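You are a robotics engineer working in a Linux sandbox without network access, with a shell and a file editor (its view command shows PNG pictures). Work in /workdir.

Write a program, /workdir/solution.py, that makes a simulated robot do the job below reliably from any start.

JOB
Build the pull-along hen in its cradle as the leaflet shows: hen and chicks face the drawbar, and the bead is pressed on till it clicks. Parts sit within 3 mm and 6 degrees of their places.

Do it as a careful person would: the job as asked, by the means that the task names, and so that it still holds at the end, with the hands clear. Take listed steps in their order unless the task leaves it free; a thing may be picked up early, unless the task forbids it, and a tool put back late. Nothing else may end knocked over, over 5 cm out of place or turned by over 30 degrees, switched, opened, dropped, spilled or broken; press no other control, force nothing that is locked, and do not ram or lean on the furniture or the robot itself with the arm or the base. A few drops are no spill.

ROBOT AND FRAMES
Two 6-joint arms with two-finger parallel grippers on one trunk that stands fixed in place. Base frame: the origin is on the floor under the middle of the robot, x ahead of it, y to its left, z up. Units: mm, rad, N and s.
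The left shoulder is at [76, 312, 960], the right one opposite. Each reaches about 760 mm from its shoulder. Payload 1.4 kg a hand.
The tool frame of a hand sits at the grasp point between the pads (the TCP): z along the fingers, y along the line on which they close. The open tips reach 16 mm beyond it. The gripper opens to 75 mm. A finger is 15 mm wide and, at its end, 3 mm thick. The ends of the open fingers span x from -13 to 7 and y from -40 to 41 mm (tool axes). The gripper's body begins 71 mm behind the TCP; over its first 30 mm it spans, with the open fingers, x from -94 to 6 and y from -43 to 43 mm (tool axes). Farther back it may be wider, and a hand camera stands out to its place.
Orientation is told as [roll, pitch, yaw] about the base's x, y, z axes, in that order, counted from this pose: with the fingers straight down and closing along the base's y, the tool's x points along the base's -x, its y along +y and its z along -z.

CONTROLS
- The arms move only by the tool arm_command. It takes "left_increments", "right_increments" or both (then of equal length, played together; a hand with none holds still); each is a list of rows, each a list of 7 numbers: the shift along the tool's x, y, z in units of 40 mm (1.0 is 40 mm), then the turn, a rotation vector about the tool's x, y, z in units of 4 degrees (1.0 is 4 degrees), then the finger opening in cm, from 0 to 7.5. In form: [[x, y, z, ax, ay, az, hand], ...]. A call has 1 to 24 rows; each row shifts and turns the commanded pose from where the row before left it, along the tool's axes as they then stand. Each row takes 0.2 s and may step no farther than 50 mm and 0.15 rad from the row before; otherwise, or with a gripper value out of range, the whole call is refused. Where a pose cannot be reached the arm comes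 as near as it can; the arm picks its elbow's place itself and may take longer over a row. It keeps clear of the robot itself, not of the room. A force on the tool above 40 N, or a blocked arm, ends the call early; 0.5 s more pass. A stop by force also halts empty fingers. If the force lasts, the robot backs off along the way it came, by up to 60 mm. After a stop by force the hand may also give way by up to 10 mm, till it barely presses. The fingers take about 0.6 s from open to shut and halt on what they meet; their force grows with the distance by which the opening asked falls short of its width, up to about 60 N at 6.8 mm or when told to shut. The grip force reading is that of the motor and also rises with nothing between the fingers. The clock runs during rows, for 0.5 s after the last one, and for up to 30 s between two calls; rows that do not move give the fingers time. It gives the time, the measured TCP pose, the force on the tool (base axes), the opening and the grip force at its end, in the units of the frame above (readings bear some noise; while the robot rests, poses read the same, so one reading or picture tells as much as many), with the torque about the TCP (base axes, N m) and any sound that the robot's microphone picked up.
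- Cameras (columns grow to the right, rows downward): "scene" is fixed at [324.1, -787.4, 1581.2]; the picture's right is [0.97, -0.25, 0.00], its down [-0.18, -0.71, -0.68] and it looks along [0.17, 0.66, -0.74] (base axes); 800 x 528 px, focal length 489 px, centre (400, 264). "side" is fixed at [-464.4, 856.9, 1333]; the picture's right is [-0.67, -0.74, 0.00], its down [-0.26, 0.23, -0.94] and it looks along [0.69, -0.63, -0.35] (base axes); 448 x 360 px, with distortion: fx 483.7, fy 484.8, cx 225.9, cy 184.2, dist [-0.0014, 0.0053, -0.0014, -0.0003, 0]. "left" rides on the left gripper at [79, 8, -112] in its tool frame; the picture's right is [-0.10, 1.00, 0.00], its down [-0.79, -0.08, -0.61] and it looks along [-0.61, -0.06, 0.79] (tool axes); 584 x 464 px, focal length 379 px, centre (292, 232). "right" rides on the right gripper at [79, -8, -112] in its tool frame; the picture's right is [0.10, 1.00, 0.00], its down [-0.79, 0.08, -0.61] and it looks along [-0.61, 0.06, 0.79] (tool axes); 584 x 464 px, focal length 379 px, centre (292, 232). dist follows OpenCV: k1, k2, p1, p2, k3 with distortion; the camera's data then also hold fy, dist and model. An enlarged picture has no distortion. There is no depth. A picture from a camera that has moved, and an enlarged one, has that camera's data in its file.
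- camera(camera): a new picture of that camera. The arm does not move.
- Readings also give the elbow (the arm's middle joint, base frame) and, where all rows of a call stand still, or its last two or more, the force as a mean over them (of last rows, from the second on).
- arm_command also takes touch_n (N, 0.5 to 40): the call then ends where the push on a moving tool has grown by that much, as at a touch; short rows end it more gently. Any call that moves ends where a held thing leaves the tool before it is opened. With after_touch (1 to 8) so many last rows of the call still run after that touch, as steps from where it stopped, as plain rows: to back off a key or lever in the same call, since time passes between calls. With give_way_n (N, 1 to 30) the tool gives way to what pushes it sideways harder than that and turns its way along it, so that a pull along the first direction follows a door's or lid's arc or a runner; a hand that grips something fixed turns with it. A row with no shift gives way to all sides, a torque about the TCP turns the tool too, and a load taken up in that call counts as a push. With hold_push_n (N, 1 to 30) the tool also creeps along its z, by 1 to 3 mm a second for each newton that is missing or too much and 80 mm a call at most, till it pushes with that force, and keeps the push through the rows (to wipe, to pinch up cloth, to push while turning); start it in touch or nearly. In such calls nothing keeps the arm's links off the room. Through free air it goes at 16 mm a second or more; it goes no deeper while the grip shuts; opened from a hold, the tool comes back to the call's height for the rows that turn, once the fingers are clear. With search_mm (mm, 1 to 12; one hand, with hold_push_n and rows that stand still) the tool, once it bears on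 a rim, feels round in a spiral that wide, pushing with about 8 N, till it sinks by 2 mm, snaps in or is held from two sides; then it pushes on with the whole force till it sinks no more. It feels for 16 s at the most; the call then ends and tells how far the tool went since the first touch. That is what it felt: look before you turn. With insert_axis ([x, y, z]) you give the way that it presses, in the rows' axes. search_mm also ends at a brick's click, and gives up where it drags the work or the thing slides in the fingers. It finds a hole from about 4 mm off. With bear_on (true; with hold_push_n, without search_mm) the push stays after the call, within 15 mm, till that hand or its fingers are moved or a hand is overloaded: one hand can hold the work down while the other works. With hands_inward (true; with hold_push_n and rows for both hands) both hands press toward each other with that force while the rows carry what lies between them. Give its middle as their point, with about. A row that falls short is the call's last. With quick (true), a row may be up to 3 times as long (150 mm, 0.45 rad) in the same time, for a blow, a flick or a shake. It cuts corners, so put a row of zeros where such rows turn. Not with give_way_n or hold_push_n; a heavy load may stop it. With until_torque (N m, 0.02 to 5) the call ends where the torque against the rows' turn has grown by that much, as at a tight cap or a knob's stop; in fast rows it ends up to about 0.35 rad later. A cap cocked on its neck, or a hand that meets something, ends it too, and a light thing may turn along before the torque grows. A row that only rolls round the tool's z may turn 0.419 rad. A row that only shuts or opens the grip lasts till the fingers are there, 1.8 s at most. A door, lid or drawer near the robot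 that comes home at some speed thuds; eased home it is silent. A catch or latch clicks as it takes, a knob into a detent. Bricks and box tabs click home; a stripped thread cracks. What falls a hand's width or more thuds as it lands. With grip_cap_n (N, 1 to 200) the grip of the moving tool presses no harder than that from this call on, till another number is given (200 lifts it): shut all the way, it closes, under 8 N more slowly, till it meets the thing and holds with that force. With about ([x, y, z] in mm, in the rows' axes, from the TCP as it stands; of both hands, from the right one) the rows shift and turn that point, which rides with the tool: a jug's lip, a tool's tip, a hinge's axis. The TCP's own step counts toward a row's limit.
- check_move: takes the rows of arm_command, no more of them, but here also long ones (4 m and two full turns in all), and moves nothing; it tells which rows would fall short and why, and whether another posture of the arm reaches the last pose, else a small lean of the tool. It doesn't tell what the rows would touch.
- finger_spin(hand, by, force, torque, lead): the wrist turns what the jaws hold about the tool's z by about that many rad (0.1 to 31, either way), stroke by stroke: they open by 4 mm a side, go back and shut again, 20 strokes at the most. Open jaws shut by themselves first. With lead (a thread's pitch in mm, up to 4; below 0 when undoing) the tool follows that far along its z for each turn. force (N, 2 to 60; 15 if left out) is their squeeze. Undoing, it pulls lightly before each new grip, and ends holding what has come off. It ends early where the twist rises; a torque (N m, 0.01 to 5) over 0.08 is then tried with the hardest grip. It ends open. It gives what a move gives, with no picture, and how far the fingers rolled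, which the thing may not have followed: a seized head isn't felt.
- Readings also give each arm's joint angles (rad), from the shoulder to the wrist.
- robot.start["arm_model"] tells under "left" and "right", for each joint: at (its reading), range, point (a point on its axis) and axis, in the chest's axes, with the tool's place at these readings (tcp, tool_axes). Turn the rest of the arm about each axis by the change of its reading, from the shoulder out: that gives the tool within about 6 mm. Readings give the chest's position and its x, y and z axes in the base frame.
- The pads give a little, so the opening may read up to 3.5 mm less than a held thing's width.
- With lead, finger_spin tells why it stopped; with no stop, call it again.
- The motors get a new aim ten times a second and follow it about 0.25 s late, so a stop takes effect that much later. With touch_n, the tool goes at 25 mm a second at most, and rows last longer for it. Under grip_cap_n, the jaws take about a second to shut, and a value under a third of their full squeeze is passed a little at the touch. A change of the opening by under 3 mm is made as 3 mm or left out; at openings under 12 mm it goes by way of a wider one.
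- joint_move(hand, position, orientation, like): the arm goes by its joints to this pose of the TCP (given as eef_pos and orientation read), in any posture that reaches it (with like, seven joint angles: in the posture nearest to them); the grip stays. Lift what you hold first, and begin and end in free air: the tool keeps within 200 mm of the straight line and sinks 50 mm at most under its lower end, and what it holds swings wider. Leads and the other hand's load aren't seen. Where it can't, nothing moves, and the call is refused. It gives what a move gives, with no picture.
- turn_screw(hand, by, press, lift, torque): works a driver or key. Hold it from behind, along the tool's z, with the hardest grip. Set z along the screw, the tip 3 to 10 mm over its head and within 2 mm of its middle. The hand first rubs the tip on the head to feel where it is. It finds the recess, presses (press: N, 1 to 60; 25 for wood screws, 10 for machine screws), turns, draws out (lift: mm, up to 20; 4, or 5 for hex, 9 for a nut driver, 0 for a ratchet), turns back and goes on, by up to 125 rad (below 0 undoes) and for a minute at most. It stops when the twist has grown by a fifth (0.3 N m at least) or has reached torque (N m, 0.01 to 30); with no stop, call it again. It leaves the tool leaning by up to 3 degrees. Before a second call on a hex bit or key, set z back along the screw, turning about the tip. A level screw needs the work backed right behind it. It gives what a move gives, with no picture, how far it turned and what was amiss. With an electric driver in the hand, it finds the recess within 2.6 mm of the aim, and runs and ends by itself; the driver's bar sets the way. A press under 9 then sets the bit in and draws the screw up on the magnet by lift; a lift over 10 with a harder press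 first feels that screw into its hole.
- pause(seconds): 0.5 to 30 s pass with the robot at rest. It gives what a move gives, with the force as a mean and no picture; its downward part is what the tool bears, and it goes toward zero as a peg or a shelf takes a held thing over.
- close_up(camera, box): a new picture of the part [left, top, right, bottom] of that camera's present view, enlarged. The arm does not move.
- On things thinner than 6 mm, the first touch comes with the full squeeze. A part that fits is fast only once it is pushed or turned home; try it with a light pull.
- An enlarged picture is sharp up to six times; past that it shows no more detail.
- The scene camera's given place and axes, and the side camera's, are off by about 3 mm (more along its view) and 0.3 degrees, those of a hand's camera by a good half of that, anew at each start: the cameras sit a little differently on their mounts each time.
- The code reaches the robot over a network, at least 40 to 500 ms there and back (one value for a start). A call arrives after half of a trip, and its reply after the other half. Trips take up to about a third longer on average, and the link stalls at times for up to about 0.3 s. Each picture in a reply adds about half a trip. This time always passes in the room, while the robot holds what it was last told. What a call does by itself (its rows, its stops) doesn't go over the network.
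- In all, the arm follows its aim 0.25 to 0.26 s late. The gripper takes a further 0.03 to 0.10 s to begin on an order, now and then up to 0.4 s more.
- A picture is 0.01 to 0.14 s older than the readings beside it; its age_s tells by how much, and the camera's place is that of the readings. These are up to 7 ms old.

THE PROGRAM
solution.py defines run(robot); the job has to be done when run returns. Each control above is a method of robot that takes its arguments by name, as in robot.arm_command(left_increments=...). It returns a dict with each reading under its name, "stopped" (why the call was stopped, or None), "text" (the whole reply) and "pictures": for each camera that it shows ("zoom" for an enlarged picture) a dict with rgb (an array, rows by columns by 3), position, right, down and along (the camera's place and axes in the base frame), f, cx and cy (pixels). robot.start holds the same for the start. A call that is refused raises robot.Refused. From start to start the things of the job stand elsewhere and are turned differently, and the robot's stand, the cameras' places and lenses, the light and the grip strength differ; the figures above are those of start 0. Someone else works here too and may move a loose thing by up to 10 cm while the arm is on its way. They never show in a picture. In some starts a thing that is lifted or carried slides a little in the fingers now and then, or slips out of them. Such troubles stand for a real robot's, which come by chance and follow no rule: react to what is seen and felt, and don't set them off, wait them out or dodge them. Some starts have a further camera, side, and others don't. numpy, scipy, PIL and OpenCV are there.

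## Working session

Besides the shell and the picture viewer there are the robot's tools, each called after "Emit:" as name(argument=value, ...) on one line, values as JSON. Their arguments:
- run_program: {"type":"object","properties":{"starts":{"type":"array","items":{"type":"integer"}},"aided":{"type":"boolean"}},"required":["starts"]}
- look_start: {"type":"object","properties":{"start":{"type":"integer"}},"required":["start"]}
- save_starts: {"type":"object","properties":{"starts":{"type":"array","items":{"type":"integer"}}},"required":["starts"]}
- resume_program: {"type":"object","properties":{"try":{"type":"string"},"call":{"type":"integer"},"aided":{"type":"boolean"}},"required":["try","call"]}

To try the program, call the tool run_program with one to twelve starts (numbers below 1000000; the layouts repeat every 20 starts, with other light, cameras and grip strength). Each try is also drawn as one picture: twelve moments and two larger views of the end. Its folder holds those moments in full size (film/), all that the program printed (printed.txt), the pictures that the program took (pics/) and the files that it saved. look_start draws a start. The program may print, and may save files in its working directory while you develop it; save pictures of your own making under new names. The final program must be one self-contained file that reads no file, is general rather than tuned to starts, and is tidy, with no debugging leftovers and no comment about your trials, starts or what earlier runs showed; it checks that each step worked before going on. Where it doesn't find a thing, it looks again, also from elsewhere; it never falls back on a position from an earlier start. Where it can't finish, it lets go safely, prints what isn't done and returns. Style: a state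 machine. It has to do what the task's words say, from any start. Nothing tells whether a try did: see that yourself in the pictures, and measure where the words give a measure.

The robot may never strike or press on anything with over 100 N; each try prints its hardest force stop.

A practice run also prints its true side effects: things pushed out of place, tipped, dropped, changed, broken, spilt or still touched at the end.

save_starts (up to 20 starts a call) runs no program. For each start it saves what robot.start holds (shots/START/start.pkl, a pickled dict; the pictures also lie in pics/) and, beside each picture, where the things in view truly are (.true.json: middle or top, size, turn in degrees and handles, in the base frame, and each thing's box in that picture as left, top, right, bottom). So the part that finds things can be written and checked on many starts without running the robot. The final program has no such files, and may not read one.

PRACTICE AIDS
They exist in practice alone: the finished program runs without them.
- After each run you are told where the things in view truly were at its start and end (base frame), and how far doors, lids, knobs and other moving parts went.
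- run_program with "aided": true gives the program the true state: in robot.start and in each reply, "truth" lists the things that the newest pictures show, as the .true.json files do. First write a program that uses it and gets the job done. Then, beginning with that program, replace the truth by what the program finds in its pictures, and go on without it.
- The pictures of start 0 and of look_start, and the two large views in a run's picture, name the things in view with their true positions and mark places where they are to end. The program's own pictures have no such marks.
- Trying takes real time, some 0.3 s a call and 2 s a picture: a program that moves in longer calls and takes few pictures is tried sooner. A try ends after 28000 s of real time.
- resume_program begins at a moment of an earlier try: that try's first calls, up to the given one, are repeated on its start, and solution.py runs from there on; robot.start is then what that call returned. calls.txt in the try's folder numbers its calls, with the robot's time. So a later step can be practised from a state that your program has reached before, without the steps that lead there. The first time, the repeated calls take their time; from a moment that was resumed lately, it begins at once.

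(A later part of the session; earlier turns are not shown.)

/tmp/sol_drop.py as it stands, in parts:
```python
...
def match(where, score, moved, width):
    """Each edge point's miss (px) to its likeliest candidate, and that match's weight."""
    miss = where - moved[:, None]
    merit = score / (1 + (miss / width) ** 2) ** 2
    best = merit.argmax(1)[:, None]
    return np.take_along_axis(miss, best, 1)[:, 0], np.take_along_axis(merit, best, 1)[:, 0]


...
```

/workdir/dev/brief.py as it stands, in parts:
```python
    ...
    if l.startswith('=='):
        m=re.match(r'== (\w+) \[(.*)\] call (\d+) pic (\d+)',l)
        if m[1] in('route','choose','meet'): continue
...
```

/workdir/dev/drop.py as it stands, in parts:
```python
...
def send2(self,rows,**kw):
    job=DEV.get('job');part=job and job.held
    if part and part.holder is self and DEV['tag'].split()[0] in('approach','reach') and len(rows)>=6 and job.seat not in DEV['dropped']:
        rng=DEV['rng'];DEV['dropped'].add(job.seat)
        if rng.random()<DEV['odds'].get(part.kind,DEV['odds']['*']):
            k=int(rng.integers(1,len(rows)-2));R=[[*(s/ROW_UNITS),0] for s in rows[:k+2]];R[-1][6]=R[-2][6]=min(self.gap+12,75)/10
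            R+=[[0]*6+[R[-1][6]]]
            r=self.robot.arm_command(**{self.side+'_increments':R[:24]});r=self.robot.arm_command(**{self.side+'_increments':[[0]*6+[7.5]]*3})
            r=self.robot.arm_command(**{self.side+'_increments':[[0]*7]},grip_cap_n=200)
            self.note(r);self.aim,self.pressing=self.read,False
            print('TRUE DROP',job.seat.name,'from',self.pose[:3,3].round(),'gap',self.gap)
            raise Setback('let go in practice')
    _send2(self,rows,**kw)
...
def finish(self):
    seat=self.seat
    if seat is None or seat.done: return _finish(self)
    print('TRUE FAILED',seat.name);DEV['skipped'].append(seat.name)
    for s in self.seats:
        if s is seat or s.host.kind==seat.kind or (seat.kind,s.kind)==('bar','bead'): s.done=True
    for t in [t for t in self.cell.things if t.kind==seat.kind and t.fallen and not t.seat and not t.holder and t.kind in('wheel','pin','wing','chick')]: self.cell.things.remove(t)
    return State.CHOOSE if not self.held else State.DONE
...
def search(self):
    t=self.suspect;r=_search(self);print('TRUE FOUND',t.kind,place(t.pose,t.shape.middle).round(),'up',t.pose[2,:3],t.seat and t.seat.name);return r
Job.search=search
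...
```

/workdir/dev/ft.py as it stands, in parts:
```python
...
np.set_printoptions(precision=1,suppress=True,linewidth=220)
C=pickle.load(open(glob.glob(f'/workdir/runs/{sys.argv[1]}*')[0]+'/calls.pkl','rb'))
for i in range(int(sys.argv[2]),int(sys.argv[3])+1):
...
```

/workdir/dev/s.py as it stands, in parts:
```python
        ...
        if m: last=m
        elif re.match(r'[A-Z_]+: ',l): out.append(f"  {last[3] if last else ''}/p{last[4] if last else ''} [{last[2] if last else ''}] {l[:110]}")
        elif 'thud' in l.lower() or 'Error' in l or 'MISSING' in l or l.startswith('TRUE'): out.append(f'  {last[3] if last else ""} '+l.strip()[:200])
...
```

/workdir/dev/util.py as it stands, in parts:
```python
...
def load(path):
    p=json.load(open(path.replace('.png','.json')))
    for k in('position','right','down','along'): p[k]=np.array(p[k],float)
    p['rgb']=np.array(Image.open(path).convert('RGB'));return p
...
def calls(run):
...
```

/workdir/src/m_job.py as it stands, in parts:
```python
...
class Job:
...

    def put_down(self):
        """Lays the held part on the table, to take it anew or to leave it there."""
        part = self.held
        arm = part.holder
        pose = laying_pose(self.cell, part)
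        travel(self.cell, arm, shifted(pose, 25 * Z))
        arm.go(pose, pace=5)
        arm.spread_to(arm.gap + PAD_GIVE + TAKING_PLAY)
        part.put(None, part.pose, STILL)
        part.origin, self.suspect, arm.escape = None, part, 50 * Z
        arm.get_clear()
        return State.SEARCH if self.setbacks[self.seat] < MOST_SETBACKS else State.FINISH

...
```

```bash
cd /workdir; grep -v "^    #" runs/057_start34/log.txt | cut -c1-170 | head -50; cp /tmp/sol_drop.py solution.py
```

```text
CHECKPOINT 634 hen
== choose [hen] call 634 pic 0 cpu 1
   -> hen right cost 13.4 grip w 55.5 dir [ 0.6   0.18 -0.78]
== reach [hen] call 634 pic 0 cpu 7
== grasp [hen] call 638 pic 1 cpu 8
   in hand [ 1.25 -0.09  0.61 -0.82  0.16  0.17] gap 55.2 width 55.5
== route [hen] call 650 pic 3 cpu 8
   -> hen left cost 7.7 grip w 20.8 dir [-0.15 -0.96  0.22] MEET
== reach [hen] call 650 pic 3 cpu 8
== grasp [hen] call 657 pic 5 cpu 18
   in hand [-0.65  0.05 -0.47 -0.04  0.14 -0.01] gap 20.4 width 20.8
== route [hen] call 669 pic 9 cpu 19
   -> hen left cost 0.8 put hen [0. 0. 0. 0. 0. 0.]
== approach [hen] call 669 pic 9 cpu 19
   watch [ 7.1  11.33 32.03  0.51  3.54  6.83] hold [ 0.2   0.07 -0.05  0.19 -0.05  0.12] ch [-0.64  0.44  0.  ]
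== line_up [hen] call 675 pic 11 cpu 23
   watch [ 0.8   0.88 18.53  0.21  0.11  0.07] hold [ 0.23  0.15 -0.09  0.09 -0.04  0.12] ch [-0.66  0.48  0.  ]
== enter [hen] call 678 pic 13 cpu 23
   advance F 0.0 -> [-0.5   0.32 11.69  0.06 -0.16 -0.03] read [ 3.9 -0.7 -1.5]
   watch [-0.07  0.1  11.87  0.   -0.08 -0.05] hold [ 0.24  0.16 -0.02  0.05 -0.03  0.13] ch [-0.67  0.48 -0.  ]
== push [hen] call 682 pic 15 cpu 24
   advance F 1.5 -> [-0.71  1.34  4.16  0.31  0.12  0.22] read [-2.8 -1.5 -0.6]
   advance F 1.5 -> [-0.69  1.17 -0.92  0.24 -0.05  0.06] read [-2.3  1.4  2.3]
   watch [-0.24  0.29 -0.07  0.15  0.04 -0.01] hold [ 0.28  0.14  0.    0.06 -0.03  0.17] ch [-0.65  0.53 -0.  ]
== release [hen] call 686 pic 17 cpu 24
== check [hen] call 688 pic 17 cpu 24
   judge hen left right GOOD [-0.42  0.08 -0.03  0.03 -0.13  0.08]
CHECKPOINT 690 right wing
== choose [hen] call 690 pic 19 cpu 25
   -> right wing right cost 18.0 grip w 9.8 dir [-0.01  0.05 -1.  ]
Not done: right wing, left wing, blue feather, orange feather, teal feather, comb, first chick, second chick, third chick
```

Emit:
run_program(starts=[40,41,42,43,44,45], aided=true)

```text
start 40: the program ran to its end; ended at 6984 s after 4282 calls; force stops 5, the hardest at 41 N; side effects: none; picture: runs/058_start40/film.png
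truly, at the start (base frame, mm): red wheel middle [576.0, 337.0, 773.0], turned -71.0 degrees; walnut linchpin middle [497.0, 337.0, 763.0], turned -71.0 degrees; red wheel middle [606.0, 248.0, 773.0], turned -71.0 degrees; walnut linchpin middle [512.0, 291.0, 763.0], turned -71.0 degrees; red wheel middle [642.0, 359.0, 773.0], turned -71.0 degrees; walnut linchpin middle [527.0, 246.0, 763.0], turned -71.0 degrees; red wheel middle [672.0, 270.0, 773.0], turned -71.0 degrees; walnut linchpin middle [543.0, 200.0, 763.0], turned -71.0 degrees; walnut drawbar middle [389.0, 251.0, 745.0], turned -100.0 degrees; wooden hen middle [636.0, -454.0, 816.0], turned -99.0 degrees; walnut wing middle [488.0, -427.0, 764.0], turned -99.0 degrees; walnut wing middle [477.0, -503.0, 764.0], turned -99.0 degrees; red comb middle [499.0, -362.0, 768.0], turned -99.0 degrees; teal tail feather middle [574.0, -368.0, 786.0], turned -99.0 degrees; orange tail feather middle [562.0, -441.0, 784.0], turned -99.0 degrees; blue tail feather middle [551.0, -513.0, 776.0], turned -99.0 degrees
truly, at the end (base frame, mm): red wheel middle [691.0, -133.0, 767.0], turned 115.0 degrees; walnut linchpin middle [496.0, 335.0, 763.0], turned -71.0 degrees; red wheel middle [777.0, -92.0, 767.0], turned -65.0 degrees; walnut linchpin middle [474.0, -12.0, 747.0], turned 137.0 degrees; red wheel middle [674.0, 99.0, 767.0], turned 116.0 degrees; walnut linchpin middle [438.0, 39.0, 747.0], turned 145.0 degrees; red wheel middle [599.0, 63.0, 767.0], turned -64.0 degrees; walnut linchpin middle [450.0, -38.0, 746.0], turned 118.0 degrees; walnut drawbar middle [376.0, 78.0, 753.0], turned -177.0 degrees; wooden hen middle [639.0, -225.0, 764.0], turned -140.0 degrees; walnut wing middle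 [489.0, -428.0, 764.0], turned -99.0 degrees; walnut wing middle [476.0, -503.0, 764.0], turned -99.0 degrees; red comb middle [499.0, -362.0, 768.0], turned -99.0 degrees; teal tail feather middle [574.0, -369.0, 786.0], turned -99.0 degrees; orange tail feather middle [562.0, -441.0, 784.0], turned -100.0 degrees; blue tail feather middle [550.0, -514.0, 776.0], turned -99.0 degrees

start 41: the program ran to its end; ended at 3575 s after 2142 calls; force stops 0; side effects: toy comb is still touched; picture: runs/058_start41/film.png
truly, at the start (base frame, mm): red wheel middle [579.0, 276.0, 773.0], turned -85.0 degrees; walnut linchpin middle [502.0, 295.0, 763.0], turned -85.0 degrees; red wheel middle [586.0, 182.0, 773.0], turned -85.0 degrees; walnut linchpin middle [506.0, 247.0, 763.0], turned -85.0 degrees; red wheel middle [649.0, 281.0, 773.0], turned -85.0 degrees; walnut linchpin middle [510.0, 199.0, 763.0], turned -85.0 degrees; red wheel middle [656.0, 188.0, 773.0], turned -85.0 degrees; walnut linchpin middle [514.0, 151.0, 763.0], turned -85.0 degrees; walnut drawbar middle [379.0, 311.0, 745.0], turned -60.0 degrees; wooden hen middle [657.0, -399.0, 816.0], turned -88.0 degrees; walnut wing middle [507.0, -401.0, 764.0], turned -88.0 degrees; walnut wing middle [510.0, -477.0, 764.0], turned -88.0 degrees; red comb middle [505.0, -335.0, 768.0], turned -88.0 degrees; teal tail feather middle [579.0, -327.0, 786.0], turned -88.0 degrees; orange tail feather middle [582.0, -400.0, 784.0], turned -88.0 degrees; blue tail feather middle [584.0, -474.0, 776.0], turned -88.0 degrees
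truly, at the end (base frame, mm): red wheel middle [504.0, -208.0, 785.0], turned -90.0 degrees; walnut linchpin middle [488.0, 9.0, 800.0], turned 40.0 degrees; red wheel middle [591.0, -208.0, 785.0], turned -90.0 degrees; walnut linchpin middle [613.0, 8.0, 790.0], turned -77.0 degrees; red wheel middle [592.0, 8.0, 785.0], turned -90.0 degrees; walnut linchpin middle [448.0, 67.0, 746.0], turned 16.0 degrees; red wheel middle [510.0, 8.0, 785.0], turned -90.0 degrees; walnut linchpin middle [612.0, -208.0, 790.0], turned -128.0 degrees; walnut drawbar middle [551.0, 75.0, 802.0], turned -90.0 degrees; wooden hen middle [551.0, -27.0, 850.0], turned -90.0 degrees; walnut wing middle [422.0, -176.0, 758.0], turned -69.0 degrees; red comb middle [543.0, 15.0, 958.0], turned -89.0 degrees; teal tail feather middle [597.0, -279.0, 755.0], turned 20.0 degrees; orange tail feather middle [640.0, -199.0, 752.0], turned 56.0 degrees; blue tail feather middle [602.0, -404.0, 779.0], turned 80.0 degrees; wooden chick middle [435.0, -341.0, 778.0], turned -88.0 degrees
                  ~~~~~~~~~^^^^^^^^^^^^^^^^^^^^^^^^^^^^^^^^^^^^^^^^^^^^^^^^^^^^
  File "solution.py", line 3300, in viewpoint
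    r=_vp(*a);print(f'    # viewpoint {a[1].side} {r[1]:.2f}');return r
  File "solution.py", line 2283, in viewpoint
    merit = hoped[k] * in_sight(cell, eyes[k, :3, 3], target, things, arm)
                       ~~~~~~~~^^^^^^^^^^^^^^^^^^^^^^^^^^^^^^^^^^^^^^^^^^^
  File "solution.py", line 2245, in in_sight
    group = [owners.index(t) for t in cell.riding_on(thing)]
             ~~~~~~~~~~~~^^^
ValueError: <<run_path>.Thing object at 0x7f21612831d0> is not in list

start 42: the program ran to its end; ended at 3195 s after 1796 calls; force stops 1, the hardest at 40 N; side effects: toy comb is still touched; picture: runs/058_start42/film.png
truly, at the start (base frame, mm): red wheel middle [633.0, 325.0, 773.0], turned -89.0 degrees; walnut linchpin middle [558.0, 349.0, 763.0], turned -89.0 degrees; red wheel middle [636.0, 232.0, 773.0], turned -89.0 degrees; walnut linchpin middle [559.0, 301.0, 763.0], turned -89.0 degrees; red wheel middle [703.0, 327.0, 773.0], turned -89.0 degrees; walnut linchpin middle [560.0, 253.0, 763.0], turned -89.0 degrees; red wheel middle [706.0, 233.0, 773.0], turned -89.0 degrees; walnut linchpin middle [561.0, 205.0, 763.0], turned -89.0 degrees; walnut drawbar middle [451.0, 236.0, 745.0], turned -91.0 degrees; wooden hen middle [633.0, -471.0, 816.0], turned -94.0 degrees; walnut wing middle [483.0, -458.0, 764.0], turned -94.0 degrees; walnut wing middle [478.0, -534.0, 764.0], turned -94.0 degrees; red comb middle [488.0, -392.0, 768.0], turned -94.0 degrees; teal tail feather middle [563.0, -391.0, 786.0], turned -94.0 degrees; orange tail feather middle [558.0, -464.0, 784.0], turned -94.0 degrees; blue tail feather middle [553.0, -538.0, 776.0], turned -94.0 degrees
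truly, at the end (base frame, mm): red wheel middle [507.0, -207.0, 785.0], turned -91.0 degrees; walnut linchpin middle [612.0, 8.0, 798.0], turned 21.0 degrees; red wheel middle [688.0, -222.0, 752.0], turned 153.0 degrees; walnut linchpin middle [487.0, -207.0, 790.0], turned 157.0 degrees; red wheel middle [631.0, 23.0, 752.0], turned -145.0 degrees; walnut linchpin middle [490.0, 9.0, 790.0], turned -91.0 degrees; red wheel middle [510.0, 9.0, 785.0], turned -91.0 degrees; walnut linchpin middle [612.0, -13.0, 747.0], turned 20.0 degrees; walnut drawbar middle [524.0, 135.0, 745.0], turned -90.0 degrees; wooden hen middle [551.0, -27.0, 850.0], turned -91.0 degrees; walnut wing middle [410.0, -108.0, 757.0], turned 108.0 degrees; walnut wing middle [528.0, -469.0, 781.0], turned -80.0 degrees; red comb middle [550.0, 7.0, 966.0], turned -89.0 degrees; teal tail feather middle [606.0, -162.0, 748.0], turned -100.0 degrees; orange tail feather middle [636.0, -258.0, 745.0], turned 40.0 degrees; blue tail feather middle [610.0, -196.0, 745.0], turned 113.0 degrees
                  ~~~~~~~~~^^^^^^^^^^^^^^^^^^^^^^^^^^^^^^^^^^^^^^^^^^^^^^^^^^^^
  File "solution.py", line 3300, in viewpoint
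    r=_vp(*a);print(f'    # viewpoint {a[1].side} {r[1]:.2f}');return r
  File "solution.py", line 2283, in viewpoint
    merit = hoped[k] * in_sight(cell, eyes[k, :3, 3], target, things, arm)
                       ~~~~~~~~^^^^^^^^^^^^^^^^^^^^^^^^^^^^^^^^^^^^^^^^^^^
  File "solution.py", line 2245, in in_sight
    group = [owners.index(t) for t in cell.riding_on(thing)]
             ~~~~~~~~~~~~^^^
ValueError: <<run_path>.Thing object at 0x7fe0a13cf1d0> is not in list

start 43: the program ran to its end; ended at 2135 s after 1493 calls; force stops 0; side effects: none; picture: runs/058_start43/film.png
truly, at the start (base frame, mm): red wheel middle [578.0, 312.0, 773.0], turned -109.0 degrees; walnut linchpin middle [515.0, 360.0, 763.0], turned -109.0 degrees; red wheel middle [547.0, 224.0, 773.0], turned -109.0 degrees; walnut linchpin middle [499.0, 315.0, 763.0], turned -109.0 degrees; red wheel middle [644.0, 290.0, 773.0], turned -109.0 degrees; walnut linchpin middle [484.0, 270.0, 763.0], turned -109.0 degrees; red wheel middle [613.0, 201.0, 773.0], turned -109.0 degrees; walnut linchpin middle [468.0, 224.0, 763.0], turned -109.0 degrees; walnut drawbar middle [371.0, 292.0, 745.0], turned -59.0 degrees; wooden hen middle [683.0, -490.0, 816.0], turned -105.0 degrees; walnut wing middle [539.0, -449.0, 764.0], turned -105.0 degrees; walnut wing middle [520.0, -523.0, 764.0], turned -105.0 degrees; red comb middle [555.0, -385.0, 768.0], turned -105.0 degrees; teal tail feather middle [629.0, -399.0, 786.0], turned -105.0 degrees; orange tail feather middle [611.0, -469.0, 784.0], turned -105.0 degrees; blue tail feather middle [592.0, -541.0, 776.0], turned -105.0 degrees
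truly, at the end (base frame, mm): red wheel middle [507.0, -208.0, 785.0], turned -90.0 degrees; walnut linchpin middle [488.0, -208.0, 791.0], turned -137.0 degrees; red wheel middle [591.0, 8.0, 785.0], turned -90.0 degrees; walnut linchpin middle [487.0, 8.0, 790.0], turned -113.0 degrees; red wheel middle [506.0, 8.0, 785.0], turned -90.0 degrees; walnut linchpin middle [611.0, 8.0, 790.0], turned -89.0 degrees; red wheel middle [591.0, -208.0, 785.0], turned -90.0 degrees; walnut linchpin middle [612.0, -208.0, 791.0], turned -70.0 degrees; walnut drawbar middle [516.0, 154.0, 755.0], turned -96.0 degrees; wooden hen middle [696.0, -342.0, 792.0], turned -101.0 degrees; walnut wing middle [539.0, -449.0, 764.0], turned -105.0 degrees; walnut wing middle [519.0, -523.0, 764.0], turned -105.0 degrees; red comb middle [555.0, -385.0, 768.0], turned -105.0 degrees; teal tail feather middle [629.0, -399.0, 786.0], turned -105.0 degrees; orange tail feather middle [611.0, -469.0, 784.0], turned -105.0 degrees; blue tail feather middle [592.0, -541.0, 776.0], turned -105.0 degrees

start 44: the program ran to its end; ended at 2227 s after 1782 calls; force stops 4, the hardest at 56 N; side effects: none; picture: runs/058_start44/film.png
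truly, at the start (base frame, mm): red wheel middle [633.0, 260.0, 773.0], turned -113.0 degrees; walnut linchpin middle [573.0, 312.0, 763.0], turned -113.0 degrees; red wheel middle [595.0, 173.0, 773.0], turned -113.0 degrees; walnut linchpin middle [555.0, 268.0, 763.0], turned -113.0 degrees; red wheel middle [697.0, 232.0, 773.0], turned -113.0 degrees; walnut linchpin middle [536.0, 224.0, 763.0], turned -113.0 degrees; red wheel middle [660.0, 146.0, 773.0], turned -113.0 degrees; walnut linchpin middle [517.0, 180.0, 763.0], turned -113.0 degrees; walnut drawbar middle [423.0, 296.0, 745.0], turned -55.0 degrees; wooden hen middle [611.0, -393.0, 816.0], turned -63.0 degrees; walnut wing middle [477.0, -460.0, 764.0], turned -63.0 degrees; walnut wing middle [512.0, -527.0, 764.0], turned -63.0 degrees; red comb middle [447.0, -401.0, 768.0], turned -63.0 degrees; teal tail feather middle [510.0, -361.0, 786.0], turned -63.0 degrees; orange tail feather middle [544.0, -426.0, 784.0], turned -63.0 degrees; blue tail feather middle [578.0, -492.0, 776.0], turned -63.0 degrees
truly, at the end (base frame, mm): red wheel middle [507.0, -207.0, 785.0], turned -91.0 degrees; walnut linchpin middle [489.0, 9.0, 790.0], turned -52.0 degrees; red wheel middle [449.0, 58.0, 752.0], turned 73.0 degrees; walnut linchpin middle [614.0, 7.0, 790.0], turned -102.0 degrees; red wheel middle [510.0, 9.0, 785.0], turned -91.0 degrees; walnut linchpin middle [486.0, -208.0, 790.0], turned -101.0 degrees; red wheel middle [590.0, -209.0, 785.0], turned -91.0 degrees; walnut linchpin middle [611.0, -209.0, 791.0], turned -151.0 degrees; walnut drawbar middle [552.0, 74.0, 802.0], turned -90.0 degrees; wooden hen middle [700.0, -71.0, 767.0], turned -111.0 degrees; walnut wing middle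 [477.0, -460.0, 764.0], turned -63.0 degrees; walnut wing middle [512.0, -527.0, 764.0], turned -63.0 degrees; red comb middle [447.0, -401.0, 768.0], turned -63.0 degrees; teal tail feather middle [510.0, -361.0, 786.0], turned -63.0 degrees; orange tail feather middle [544.0, -426.0, 784.0], turned -63.0 degrees; blue tail feather middle [578.0, -492.0, 776.0], turned -63.0 degrees

start 45: the program ran to its end; ended at 3551 s after 2345 calls; force stops 0; side effects: toy wheel3 on the floor; toy hen on the floor; picture: runs/058_start45/film.png
truly, at the start (base frame, mm): red wheel middle [612.0, 277.0, 773.0], turned -116.0 degrees; walnut linchpin middle [555.0, 332.0, 763.0], turned -116.0 degrees; red wheel middle [571.0, 192.0, 773.0], turned -116.0 degrees; walnut linchpin middle [534.0, 288.0, 763.0], turned -116.0 degrees; red wheel middle [675.0, 246.0, 773.0], turned -116.0 degrees; walnut linchpin middle [513.0, 245.0, 763.0], turned -116.0 degrees; red wheel middle [634.0, 161.0, 773.0], turned -116.0 degrees; walnut linchpin middle [493.0, 202.0, 763.0], turned -116.0 degrees; walnut drawbar middle [410.0, 244.0, 745.0], turned -79.0 degrees; wooden hen middle [658.0, -411.0, 816.0], turned -83.0 degrees; walnut wing middle [509.0, -425.0, 764.0], turned -83.0 degrees; walnut wing middle [517.0, -500.0, 764.0], turned -83.0 degrees; red comb middle [501.0, -359.0, 768.0], turned -83.0 degrees; teal tail feather middle [575.0, -345.0, 786.0], turned -83.0 degrees; orange tail feather middle [583.0, -418.0, 784.0], turned -83.0 degrees; blue tail feather middle [592.0, -491.0, 776.0], turned -83.0 degrees
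truly, at the end (base frame, mm): red wheel middle [506.0, -207.0, 785.0], turned -91.0 degrees; walnut linchpin middle [613.0, 7.0, 790.0], turned 60.0 degrees; red wheel middle [594.0, 7.0, 785.0], turned 89.0 degrees; walnut linchpin middle [487.0, -208.0, 790.0], turned -125.0 degrees; red wheel middle [508.0, 8.0, 785.0], turned -92.0 degrees; walnut linchpin middle [489.0, 9.0, 790.0], turned -113.0 degrees; red wheel middle [317.0, -178.0, 12.0], turned -4.0 degrees; walnut linchpin middle [611.0, -209.0, 791.0], turned -158.0 degrees; walnut drawbar middle [553.0, 74.0, 802.0], turned -95.0 degrees; wooden hen middle [405.0, 177.0, 24.0], turned 58.0 degrees; walnut wing middle [509.0, -425.0, 764.0], turned -83.0 degrees; walnut wing middle [517.0, -500.0, 764.0], turned -83.0 degrees; red comb middle [501.0, -359.0, 768.0], turned -83.0 degrees; teal tail feather middle [575.0, -345.0, 786.0], turned -83.0 degrees; orange tail feather middle [583.0, -417.0, 784.0], turned -83.0 degrees; blue tail feather middle [592.0, -491.0, 776.0], turned -83.0 degrees
```

```bash
cd /workdir; cat > dev/dr.py <<'E'
"dr.py RUN: compact story of the drops"
import sys,glob,re
for d in sorted(glob.glob(f'/workdir/runs/{sys.argv[1]}*')):
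    print(d.split('/')[-1]);last=None;seat=None;line=[]
    def flush():
        out=[]
        for k,x in line:
            if out and out[-1][1]==x: out[-1][2]+=1
            else: out.append([k,x,1])
        if out: print(f' [{seat}] '+' | '.join(f"{k} {x}"+(f' x{n}' if n>1 else '') for k,x,n in out)[:int(sys.argv[2]) if len(sys.argv)>2 else 420]+(' ..FAIL' if out[-1][1]=='FAIL' else ' ..ok'))
        line.clear()
    for l in open(d+'/log.txt').read().split('\n'):
        m=re.match(r'== (\w+) \[(.*)\] call (\d+) pic (\d+)',l)
        if m:
            last=m
            if m[2]!=seat: flush();seat=m[2]
            if m[1] in('slide','put_down'): line.append((m[3],m[1].upper()))
        elif l.startswith('TRUE DROP'): line.append((last[3],'drop'+re.sub(r'[. ]+',' ',l[l.index('['):l.index(']')+1])))
        elif l.startswith('TRUE FOUND'): line.append(('','found'+re.sub(r'[. ]+',' ',l[l.index('['):l.index(']')+1])))
        elif l.startswith('TRUE FAILED'): line.append(('','FAIL'))
        elif re.match(r'[A-Z_]+: ',l) and 'in practice' not in l: line.append((last[3],re.sub(r'the \w+ (is |was )?','',l)[:42]))
    flush()
E
python3 dev/dr.py 058 300
```

```text
058_start40
 [front left wheel] 258 drop[575 24 887 ] |  found[682 75 752 ] ..ok
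 [rear right linchpin] 512 ENTER: does not go in x6 | 958 CHECK: not where it was |  found[ 464 -201 808 ] | 989 REACH: not where it was |  FAIL ..FAIL
 [rear left linchpin] 1079 ENTER: does not go in x8 | 1661 PUT_DOWN |  FAIL ..FAIL
 [front right linchpin] 1678 drop[431 -90 798 ] |  found[398 -87 746 ] | 1797 CHECK: not where it was |  found[456 -91 805 ] | 1831 REACH: not where it was |  found[442 -43 759 ] | 1869 GRASP: not held as planned x3 | 1910 GRASP: not where it was |  found[477 -67 757 ] | 1917 GRASP: not held as planned |  FAIL ..FAIL
 [front left linchpin] 2003 CHECK: not where it was |  found[424 89 745 ] | 2120 ENTER: does not go in x2 | 2264 CHECK: not where it was |  found[486 9 805 ] | 2278 REACH: not where it was |  found[653 -87 796 ] | 2297 REACH: not where it was |  found[ 503 -180 746 ] | 2542 ENTER: does not go in | 2557 LINE_UP: hand does  ..FAIL
 [drawbar] 2577 REACH: not where it was |  found[387 262 745 ] | 2583 REACH: not where it was |  found[388 261 745 ] | 2589 GRASP: arm was stopped: stopped in row 4 ( | 2606 drop[503 235 869 ] |  found[456 240 745 ] | 2665 LINE_UP: hand does not get to its place | 2742 ENTER: hand does not get to its place | 2 ..FAIL
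 [hen] 2893 drop[ 658 -284 991 ] | 2896 SEARCH: nowhere to be seen x2 |  FAIL ..FAIL
 [first chick] 3274 drop[ 529 -274 837 ] |  found[ 439 -232 743 ] | 3388 ENTER: hand does not get to its place | 3472 LINE_UP: arm was stopped: stopped in row 2 | 3482 LINE_UP: hand does not get to its place | 3526 ENTER: arm was stopped: stopped in row 5 ( | 3539 LINE_UP: hand does not get to its place | 3563 ENT ..FAIL
 [second chick] 3599 drop[ 492 -390 876 ] |  found[ 568 -406 769 ] | 3693 CHECK: not where it was |  found[ 644 -115 751 ] | 3716 SLIDE | 3716 SLIDE: not where it was |  found[ 620 -145 797 ] | 3784 REACH: not where it was |  found[ 619 -150 797 ] | 3804 REACH: not where it was |  found[ 619 -150 796 ] | 3934 CHECK ..FAIL
 [third chick] 4062 CHECK: not where it was |  found[ 604 -181 801 ] | 4077 REACH: not where it was | 4083 SEARCH: nowhere to be seen x2 |  FAIL ..FAIL
058_start41
 [rear left linchpin] 306 drop[523 20 862 ] |  found[494 88 758 ] | 342 GRASP: not held as planned | 350 REACH: not where it was |  found[494 89 759 ] | 399 GRASP: not held as planned | 407 REACH: not where it was |  found[493 88 757 ] | 459 GRASP: not held as planned | 467 REACH: not where it was |  found[443 81 760 ] | ..FAIL
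 [front left linchpin] 656 drop[491 59 855 ] |  found[495 44 745 ] | 747 CHECK: left linchpin does not sit well x7 |  FAIL ..FAIL
 [drawbar] 949 drop[451 285 800 ] |  found[405 306 745 ] ..ok
 [bead] 1003 drop[505 135 830 ] |  found[466 196 749 ] | 1014 GRASP: hand has met something | 1029 REACH: not where it was |  found[459 197 751 ] ..ok
 [hen] 1083 drop[ 652 -278 910 ] |  found[ 667 -386 807 ] ..ok
 [right wing] 1191 drop[ 404 -153 831 ] |  found[ 636 -233 800 ] | 1200 REACH: not where it was |  found[543 80 745 ] | 1283 GRASP: not where it was |  found[569 -30 843 ] | 1330 GRASP: not held as planned | 1350 CHECK: not where it was |  found[588 -32 846 ] | 1361 REACH: not where it was |  found[569 -30 843 ]  ..FAIL
 [left wing] 1618 drop[ 521 -358 843 ] |  found[539 62 753 ] | 1715 SLIDE | 1715 SLIDE: hand has met something | 1725 SLIDE |  found[ 425 -251 759 ] | 1745 REACH: not where it was |  found[ 536 -194 751 ] | 1751 SLIDE | 1751 SLIDE: lies out of reach | 1751 SLIDE | 1751 SLIDE: lies out of reach |  FAIL ..FAIL
 [blue feather] 1766 drop[ 623 -388 863 ] | 1770 SEARCH: nowhere to be seen x2 |  FAIL ..FAIL
 [orange feather] 1913 drop[ 629 -240 931 ] |  found[ 648 -209 742 ] | 1940 SLIDE | 1940 SLIDE: lies out of reach | 1940 SLIDE | 1940 SLIDE: lies out of reach | 1940 SLIDE | 1940 SLIDE: lies out of reach | 1940 SLIDE | 1940 SLIDE: lies out of reach |  FAIL ..FAIL
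 [teal feather] 1953 drop[ 602 -278 862 ] | 1956 SEARCH: nowhere to be seen x2 |  FAIL ..FAIL
 [comb] 2030 drop[ 656 -236 995 ] |  found[ 747 -151 750 ] | 2036 SLIDE |  found[ 747 -151 750 ] | 2052 SLIDE |  found[ 733 -320 747 ] ..ok
058_start42
 [rear left wheel] 108 drop[633 182 843 ] |  found[599 246 772 ] ..ok
 [rear right linchpin] 279 drop[607 3 868 ] |  found[ 791 -184 750 ] | 286 REACH: not where it was |  found[ 795 -185 752 ] | 292 REACH: not where it was |  found[ 795 -185 751 ] | 300 GRASP: hand does not get to its place | 320 GRASP: arm was stopped: stopped in row 3 ( | 323 GRASP: hand does not get to its place x3 |  F ..FAIL
 [rear left linchpin] 394 drop[580 245 809 ] |  found[714 254 768 ] | 407 REACH: not where it was |  found[636 254 765 ] | 417 REACH: not where it was |  found[576 252 778 ] ..ok
 [front right linchpin] 525 drop[662 147 857 ] |  found[632 162 759 ] | 554 REACH: not where it was |  found[633 160 758 ] | 596 GRASP: not held as planned | 609 GRASP: not where it was |  found[632 162 757 ] | 646 REACH: not where it was |  found[639 155 746 ] | 734 ENTER: hand does not get to its place | 813 TAMP: hand d ..FAIL
 [drawbar] 948 drop[538 104 855 ] |  found[555 91 753 ] | 955 SLIDE | 955 SLIDE: not where it was |  found[554 84 745 ] | 982 SLIDE | 982 SLIDE: lies out of reach | 982 SLIDE | 982 SLIDE: lies out of reach | 982 SLIDE | 982 SLIDE: lies out of reach |  FAIL ..FAIL
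 [hen] 995 drop[542 15 973 ] |  found[675 -13 769 ] ..ok
 [right wing] 1116 drop[ 422 -176 835 ] |  found[ 395 -154 737 ] | 1121 REACH: not where it was |  found[530 150 740 ] | 1229 SLIDE | 1229 SLIDE: lies out of reach | 1229 SLIDE | 1229 SLIDE: lies out of reach | 1229 SLIDE | 1229 SLIDE: lies out of reach |  FAIL ..FAIL
 [left wing] 1242 drop[ 523 -434 863 ] |  found[ 525 -462 761 ] | 1255 REACH: not where it was |  found[ 526 -475 769 ] | 1277 REACH: not where it was |  found[ 526 -475 768 ] | 1298 REACH: arm cannot reach | 1303 GRASP: not held as planned | 1312 REACH: not where it was |  found[ 483 -530 765 ] | 1353 GRASP: ha ..FAIL
 [blue feather] 1395 drop[ 588 -137 948 ] |  found[ 611 -192 746 ] | 1413 SLIDE |  found[ 611 -192 748 ] | 1440 SLIDE | 1453 SEARCH: nowhere to be seen x2 |  FAIL ..FAIL
 [orange feather] 1582 drop[ 626 -280 927 ] |  found[ 643 -247 750 ] | 1588 SLIDE |  found[ 643 -250 747 ] | 1605 SLIDE |  found[ 643 -251 747 ] | 1621 SLIDE |  found[ 641 -249 748 ] | 1641 SLIDE |  found[ 640 -254 746 ] | 1655 SLIDE |  found[ 632 -256 748 ] | 1671 SLIDE |  found[ 628 -255 750 ] | 1688 SLIDE |  found ..FAIL
 [teal feather] 1719 drop[585 -76 963 ] |  found[ 607 -158 747 ] | 1728 SLIDE | 1728 SLIDE: lies out of reach | 1728 SLIDE | 1728 SLIDE: lies out of reach | 1728 SLIDE | 1728 SLIDE: lies out of reach | 1728 SLIDE | 1728 SLIDE: lies out of reach |  FAIL ..FAIL
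 [comb] 1741 drop[ 537 -347 826 ] |  found[ 496 -388 778 ] ..ok
058_start43
 [rear right wheel] 93 CHECK: right wheel does not sit well ..ok
 [rear right linchpin] 252 drop[619 51 874 ] |  found[715 -72 746 ] | 300 SLIDE |  found[ 706 -230 745 ] | 334 SLIDE |  found[ 677 -143 747 ] ..ok
 [front right linchpin] 521 drop[645 100 901 ] |  found[666 168 755 ] ..ok
 [drawbar] 704 drop[537 115 857 ] |  found[551 83 745 ] | 712 SLIDE | 712 SLIDE: lies out of reach | 712 SLIDE | 712 SLIDE: lies out of reach | 712 SLIDE | 712 SLIDE: lies out of reach | 712 SLIDE | 712 SLIDE: lies out of reach |  FAIL ..FAIL
 [hen] 726 drop[ 668 -345 963 ] | 730 SEARCH: nowhere to be seen |  found[ 442 -226 819 ] | 1005 REACH: not where it was |  found[ 457 -230 820 ] | 1097 REACH: not where it was |  found[ 455 -229 821 ] | 1112 GRASP: not held as planned |  FAIL ..FAIL
 [second chick] 1168 drop[ 536 -321 863 ] | 1171 SEARCH: nowhere to be seen |  found[ 520 -316 768 ] | 1321 REACH: not where it was |  found[ 521 -317 768 ] | 1408 GRASP: not held as planned | 1417 REACH: not where it was |  FAIL ..FAIL
 [third chick] 1436 drop[ 520 -321 848 ] |  found[ 491 -373 779 ] | 1441 REACH: not where it was |  found[ 498 -373 785 ] ..ok
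058_start44
 [rear right wheel] 30 drop[599 -90 867 ] |  found[736 -29 754 ] | 36 SLIDE |  found[735 -28 753 ] | 53 SLIDE |  found[715 -43 769 ] | 71 SLIDE |  found[716 -19 771 ] | 87 SLIDE |  found[714 154 769 ] ..ok
 [front right wheel] 253 drop[628 101 951 ] |  found[675 117 752 ] | 280 GRASP: arm was stopped: stopped in row 1 ( | 292 APPROACH: arm was stopped: stopped in row  x2 | 294 REACH: arm was stopped: stopped in row 8 ( | 296 REACH: not where it was |  found[419 82 754 ] | 311 GRASP: hand does not get to its place | 333 RE ..FAIL
 [front left wheel] 334 REACH: not where it was |  found[657 237 748 ] ..ok
 [front left linchpin] 602 drop[563 185 832 ] |  found[603 244 763 ] ..ok
 [drawbar] 700 drop[492 249 805 ] |  found[436 289 745 ] ..ok
 [bead] 756 drop[506 66 849 ] |  found[439 139 751 ] | 838 ENTER: does not go in x7 | 1280 PUT_DOWN |  FAIL ..FAIL
 [hen] 1299 drop[565 -4 936 ] |  found[669 -41 822 ] | 1310 REACH: not where it was |  found[ 457 -190 827 ] | 1409 REACH: not where it was |  found[ 470 -297 780 ] | 1509 REACH: not where it was | 1512 SEARCH: nowhere to be seen |  FAIL ..FAIL
058_start45
 [rear right wheel] 31 drop[ 482 -207 884 ] | 35 SEARCH: nowhere to be seen x2 |  FAIL ..FAIL
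 [front right wheel] 140 drop[600 163 819 ] |  found[544 219 773 ] ..ok
 [front right linchpin] 409 drop[597 293 820 ] |  found[489 337 746 ] ..ok
 [drawbar] 587 drop[468 191 819 ] |  found[448 178 753 ] ..ok
 [bead] 659 drop[534 64 858 ] |  found[358 73 751 ] | 776 ENTER: does not go in x7 | 1281 PUT_DOWN |  FAIL ..FAIL
 [hen] 1301 drop[543 11 981 ] |  found[ 447 -230 830 ] | 1414 REACH: not where it was |  found[ 452 -244 824 ] | 1548 REACH: not where it was | 1552 SEARCH: nowhere to be seen x2 |  FAIL ..FAIL
 [first chick] 1900 drop[ 531 -250 881 ] |  found[ 556 -317 745 ] | 1956 REACH: not where it was |  found[ 563 -330 755 ] | 1961 REACH: not where it was |  found[ 556 -317 745 ] | 1999 REACH: not where it was | 2002 SEARCH: nowhere to be seen |  FAIL ..FAIL
 [third chick] 2136 drop[ 540 -281 848 ] | 2139 SEARCH: nowhere to be seen x2 |  FAIL ..FAIL
```

```bash
cd /workdir; python3 - <<'E'
import pickle,numpy as np
C=pickle.load(open('runs/058_start40/calls.pkl','rb'));last=None
for i,c in enumerate(C[:520]):
    tr=c[2].get('truth')
    if tr and i>250:
        tr=tr['things'] if isinstance(tr,dict) else tr
        w=sorted(tuple(np.round(np.array(t['centre'])/8).astype(int)*8) for t in tr if 'wheel' in t['name'])
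        if w!=last and len(w)>=3: print(i,c[3],c[4],np.array(w).tolist());last=w
E
grep -v "^    #" runs/058_start40/log.txt | awk '/call 258 /,/call 420/' | cut -c1-150 | head -40
```

```text
251 grasp front left wheel 93 [[512, -208, 784], [592, -208, 784], [592, 8, 784], [672, 272, 776]]
257 grasp front left wheel 93 [[512, -208, 784], [592, -208, 784], [592, 8, 784], [672, 272, 792]]
259 approach front left wheel 94 [[512, -208, 784], [592, -208, 784], [592, 8, 784], [680, 72, 752]]
260 approach front left wheel 94 [[512, -208, 784], [592, -208, 784], [592, 8, 784], [688, 72, 752]]
273 grasp front left wheel 98 [[512, -208, 784], [592, -208, 784], [592, 8, 784], [680, 72, 752]]
275 grasp front left wheel 98 [[512, -208, 784], [592, -208, 784], [592, 8, 784], [680, 72, 768]]
277 approach front left wheel 99 [[472, 0, 856], [512, -208, 784], [592, -208, 784], [592, 8, 784]]
278 approach front left wheel 99 [[448, 16, 800], [512, -208, 784], [592, -208, 784], [592, 8, 784]]
282 approach front left wheel 101 [[464, 8, 784], [512, -208, 784], [592, -208, 784], [592, 8, 784]]
283 line_up front left wheel 101 [[456, 8, 784], [512, -208, 784], [592, -208, 784], [592, 8, 784]]
286 enter front left wheel 103 [[464, 8, 784], [512, -208, 784], [592, -208, 784], [592, 8, 784]]
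291 enter front left wheel 105 [[472, 8, 784], [512, -208, 784], [592, -208, 784], [592, 8, 784]]
292 enter front left wheel 105 [[456, 8, 792], [512, -208, 784], [592, -208, 784], [592, 8, 784]]
293 line_up front left wheel 105 [[464, 8, 784], [512, -208, 784], [592, -208, 784], [592, 8, 784]]
303 push front left wheel 111 [[472, 8, 784], [512, -208, 784], [592, -208, 784], [592, 8, 784]]
304 push front left wheel 111 [[480, 8, 784], [512, -208, 784], [592, -208, 784], [592, 8, 784]]
306 push front left wheel 111 [[488, 8, 784], [512, -208, 784], [592, -208, 784], [592, 8, 784]]
308 push front left wheel 111 [[496, 8, 792], [512, -208, 784], [592, -208, 784], [592, 8, 784]]
310 push front left wheel 111 [[504, 8, 792], [512, -208, 792], [592, -208, 784], [592, 8, 784]]
311 push front left wheel 111 [[512, -208, 792], [512, 8, 792], [592, -208, 784], [592, 8, 784]]
315 release front left wheel 114 [[512, -208, 792], [512, 8, 800], [592, -208, 784], [592, 8, 800]]
318 release front left wheel 116 [[512, -208, 792], [512, 8, 808], [592, -208, 792], [600, 8, 808]]
321 release front left wheel 118 [[512, -208, 792], [512, 8, 800], [592, -208, 792], [600, 8, 800]]
324 release front left wheel 120 [[504, -208, 784], [512, 8, 792], [592, -208, 792], [592, 8, 800]]
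325 release front left wheel 120 [[504, -208, 784], [512, 8, 784], [592, -208, 792], [592, 8, 792]]
357 line_up rear right linchpin 130 [[504, -208, 784], [512, 8, 784], [592, -208, 792], [592, 8, 800]]
358 line_up rear right linchpin 130 [[504, -208, 784], [512, 8, 800], [592, -208, 784], [592, 8, 800]]
388 check rear right linchpin 146 [[504, -208, 784], [512, 8, 792], [592, -208, 792], [592, 8, 800]]
389 check rear right linchpin 146 [[504, -208, 784], [512, 8, 784], [592, -208, 792], [592, 8, 792]]
400 reach rear right linchpin 147 [[504, -208, 784], [512, 8, 784], [592, -208, 800], [592, 8, 792]]
408 grasp rear right linchpin 148 [[504, -208, 792], [512, 8, 784], [584, -208, 800], [592, 8, 792]]
412 approach rear right linchpin 149 [[584, 0, 808], [608, -216, 816], [656, 8, 768], [688, -208, 768]]
415 approach rear right linchpin 149 [[576, 0, 792], [608, -208, 816], [656, 8, 768], [712, -200, 784]]
418 approach rear right linchpin 151 [[576, 0, 792], [616, -208, 800], [656, 16, 768], [720, -184, 768]]
421 line_up rear right linchpin 153 [[576, 8, 792], [616, -208, 800], [656, 16, 768], [720, -184, 768]]
422 line_up rear right linchpin 153 [[576, 8, 792], [616, -208, 800], [656, 24, 768], [720, -184, 768]]
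424 line_up rear right linchpin 153 [[576, 8, 792], [624, -208, 800], [656, 24, 768], [720, -184, 768]]
430 enter rear right linchpin 155 [[576, 8, 784], [624, -208, 784], [656, 24, 768], [720, -184, 768]]
432 enter rear right linchpin 155 [[576, 8, 784], [624, -208, 792], [656, 24, 768], [720, -184, 768]]
433 enter rear right linchpin 155 [[576, 0, 776], [624, -208, 776], [656, 24, 768], [720, -184, 768]]
436 enter rear right linchpin 156 [[576, 8, 784], [624, -208, 784], [656, 24, 768], [712, -184, 768]]
437 line_up rear right linchpin 156 [[576, 8, 784], [632, -208, 792], [656, 24, 768], [720, -184, 768]]
448 approach rear right linchpin 160 [[576, 8, 784], [624, -208, 792], [656, 24, 768], [712, -184, 768]]
461 enter rear right linchpin 164 [[576, 8, 784], [632, -208, 792], [656, 24, 768], [720, -184, 768]]
463 enter rear right linchpin 164 [[576, 0, 776], [624, -208, 776], [656, 24, 768], [712, -184, 768]]
466 enter rear right linchpin 165 [[576, 8, 784], [624, -208, 784], [656, 24, 768], [712, -184, 768]]
467 line_up rear right linchpin 165 [[576, 8, 792], [632, -208, 792], [656, 24, 768], [712, -184, 768]]
470 enter rear right linchpin 167 [[576, 8, 784], [632, -208, 784], [656, 24, 768], [712, -184, 768]]
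471 enter rear right linchpin 167 [[576, 8, 784], [632, -208, 792], [656, 24, 768], [712, -184, 768]]
472 enter rear right linchpin 167 [[576, 0, 776], [624, -208, 776], [656, 24, 768], [712, -184, 768]]
475 enter rear right linchpin 168 [[576, 8, 784], [624, -208, 784], [656, 24, 768], [704, -184, 768]]
476 line_up rear right linchpin 168 [[576, 8, 784], [632, -208, 792], [656, 24, 768], [712, -184, 768]]
479 enter rear right linchpin 170 [[576, 8, 784], [632, -208, 784], [656, 24, 768], [712, -184, 768]]
480 enter rear right linchpin 170 [[576, 0, 776], [624, -208, 776], [656, 24, 768], [704, -184, 768]]
483 enter rear right linchpin 171 [[576, 8, 784], [624, -208, 784], [656, 24, 768], [704, -184, 768]]
485 enter rear right linchpin 173 [[576, 8, 784], [624, -208, 784], [656, 24, 768], [704, -192, 768]]
488 line_up rear right linchpin 175 [[584, 8, 792], [632, -208, 792], [656, 24, 768], [704, -184, 768]]
491 enter rear right linchpin 177 [[576, 8, 784], [632, -208, 784], [656, 24, 768], [704, -184, 768]]
494 enter rear right linchpin 177 [[576, 0, 776], [624, -208, 776], [656, 24, 768], [704, -192, 768]]
496 enter rear right linchpin 178 [[576, 0, 776], [624, -208, 776], [656, 24, 768], [704, -184, 768]]
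497 enter rear right linchpin 178 [[576, 8, 784], [624, -208, 784], [656, 24, 768], [704, -192, 768]]
498 line_up rear right linchpin 178 [[576, 8, 784], [632, -208, 792], [656, 24, 768], [704, -184, 768]]
501 enter rear right linchpin 180 [[576, 8, 784], [632, -208, 784], [656, 24, 768], [704, -184, 768]]
502 enter rear right linchpin 180 [[576, 8, 784], [632, -208, 792], [656, 24, 768], [712, -184, 768]]
503 enter rear right linchpin 180 [[576, 8, 784], [632, -208, 784], [656, 24, 768], [704, -184, 768]]
504 enter rear right linchpin 180 [[576, 8, 784], [632, -208, 784], [656, 24, 768], [712, -184, 768]]
505 enter rear right linchpin 180 [[568, 0, 776], [624, -208, 776], [656, 24, 768], [704, -192, 768]]
507 enter rear right linchpin 181 [[568, 0, 776], [624, -208, 776], [656, 24, 768], [704, -184, 768]]
508 enter rear right linchpin 181 [[576, 8, 784], [624, -208, 784], [656, 24, 768], [704, -192, 768]]
509 line_up rear right linchpin 181 [[576, 8, 784], [624, -208, 784], [656, 24, 768], [704, -184, 768]]
510 line_up rear right linchpin 181 [[576, 8, 792], [632, -208, 792], [656, 24, 768], [704, -184, 768]]
513 enter rear right linchpin 183 [[576, 8, 784], [632, -208, 784], [656, 24, 768], [704, -184, 768]]
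514 enter rear right linchpin 183 [[576, 0, 776], [624, -208, 776], [656, 24, 768], [704, -192, 768]]
517 enter rear right linchpin 184 [[576, 8, 784], [624, -208, 784], [656, 24, 768], [704, -192, 768]]
== route [front left wheel] call 258 pic 94 cpu 93
   -> front left wheel left cost 0.7 put front left wheel [  0.   0.   0. -12.  -0.   0.]
== approach [front left wheel] call 258 pic 94 cpu 93
TRUE DROP front left wheel from [575.  24. 887.] gap 0.0
APPROACH: let go in practice
== recover [front left wheel] call 261 pic 94 cpu 98
== search [front left wheel] call 261 pic 94 cpu 98
TRUE FOUND wheel [682.  75. 752.] up [-1.   -0.04  0.01] None
CHECKPOINT 263 front left wheel
== choose [front left wheel] call 263 pic 96 cpu 99
   -> front left wheel left cost 11.9 grip w 55.8 dir [ 0.77 -0.25 -0.59]
== reach [front left wheel] call 263 pic 96 cpu 101
== grasp [front left wheel] call 267 pic 97 cpu 102
   in hand [ 0.92  0.19  0.25  0.97  0.09 -1.6 ] gap 54.2 width 55.8
== route [front left wheel] call 276 pic 99 cpu 102
   -> front left wheel left cost 4.2 put front left wheel [  0.   0.   0. 144.  -0.   0.]
== approach [front left wheel] call 276 pic 99 cpu 102
   watch [-57.93   5.37  15.35   0.59   1.09  -0.57] hold [-0.06 -0.52 -0.49  0.03  0.23 -0.41] ch [-0.07  0.31  0.  ]
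== line_up [front left wheel] call 282 pic 101 cpu 112
   watch [-49.12  -0.01   0.36   0.02   0.01   0.01] hold [-0.07 -0.64 -0.59  0.06  0.25 -0.43] ch [-0.07  0.29  0.  ]
== enter [front left wheel] call 285 pic 103 cpu 112
   advance F 0.0 -> [-40.27  -2.34   0.16   0.13  -0.17   0.12] read [-2.1  0.5 -0.8]
   watch [-41.84  -2.51  -0.16   0.19  -0.33   1.02] hold [-0.1  -0.64 -0.58  0.07  0.03 -0.1 ] ch [ 0.61 -0.06  0.  ]
== line_up [front left wheel] call 292 pic 105 cpu 113
   watch [-47.94   0.39  -0.49   0.06   0.22   0.21] hold [-0.16 -0.59 -0.58  0.16  0.09 -0.09] ch [ 0.52 -0.18  0.  ]
== enter [front left wheel] call 296 pic 108 cpu 113
   advance F 0.0 -> [-40.59  -1.1   -0.25  -0.04  -0.04   0.  ] read [-3.9  1.9  3.2]
   watch [-41.01  -1.29  -0.21   0.1   -0.37   0.49] hold [-0.12 -0.62 -0.58  0.22 -0.21  0.43] ch [ 0.53 -0.19  0.  ]
== push [front left wheel] call 302 pic 111 cpu 114
   advance F 1.5 -> [-36.21   0.39   0.64   0.04   0.11  -0.13] read [-1.4  0.4  2.8]
   advance F 1.5 -> [-30.81   1.38   0.7    0.04  -0.3    0.4 ] read [-2.1  0.4  1.5]
   advance F 1.5 -> [-26.2    1.02   0.96   0.15  -0.28   0.26] read [-0.6 -0.6 -2.2]
   advance F 1.5 -> [-21.99   1.27   0.45   0.09  -0.1    0.29] read [-2.8  0.1  2. ]
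   advance F 1.5 -> [-17.43   0.73   1.18  -0.05  -0.18   0.37] read [-4.   1.   4.1]
   advance F 1.5 -> [-13.06   0.27   2.24  -0.29  -0.34   0.47] read [-4.6  0.6  4.1]
   advance F 1.5 -> [-8.44 -0.37  4.15 -0.75 -0.36  0.21] read [-3.   0.3  1.8]
   advance F 1.5 -> [-3.6  -0.13  4.07 -0.92 -0.11  0.11] read [-4.6  2.4  6.3]
   advance F 1.5 -> [ 1.34 -0.44  3.78 -1.02 -0.17  0.2 ] read [-9.3  5.3 11.3]
   watch [-0.25 -0.2  -0.02 -1.35 -3.38 -0.06] hold [-0.13 -0.76 -0.71  0.2  -0.13  0.33] ch [ 1.52 -0.53  3.32]
== release [front left wheel] call 314 pic 114 cpu 116
```

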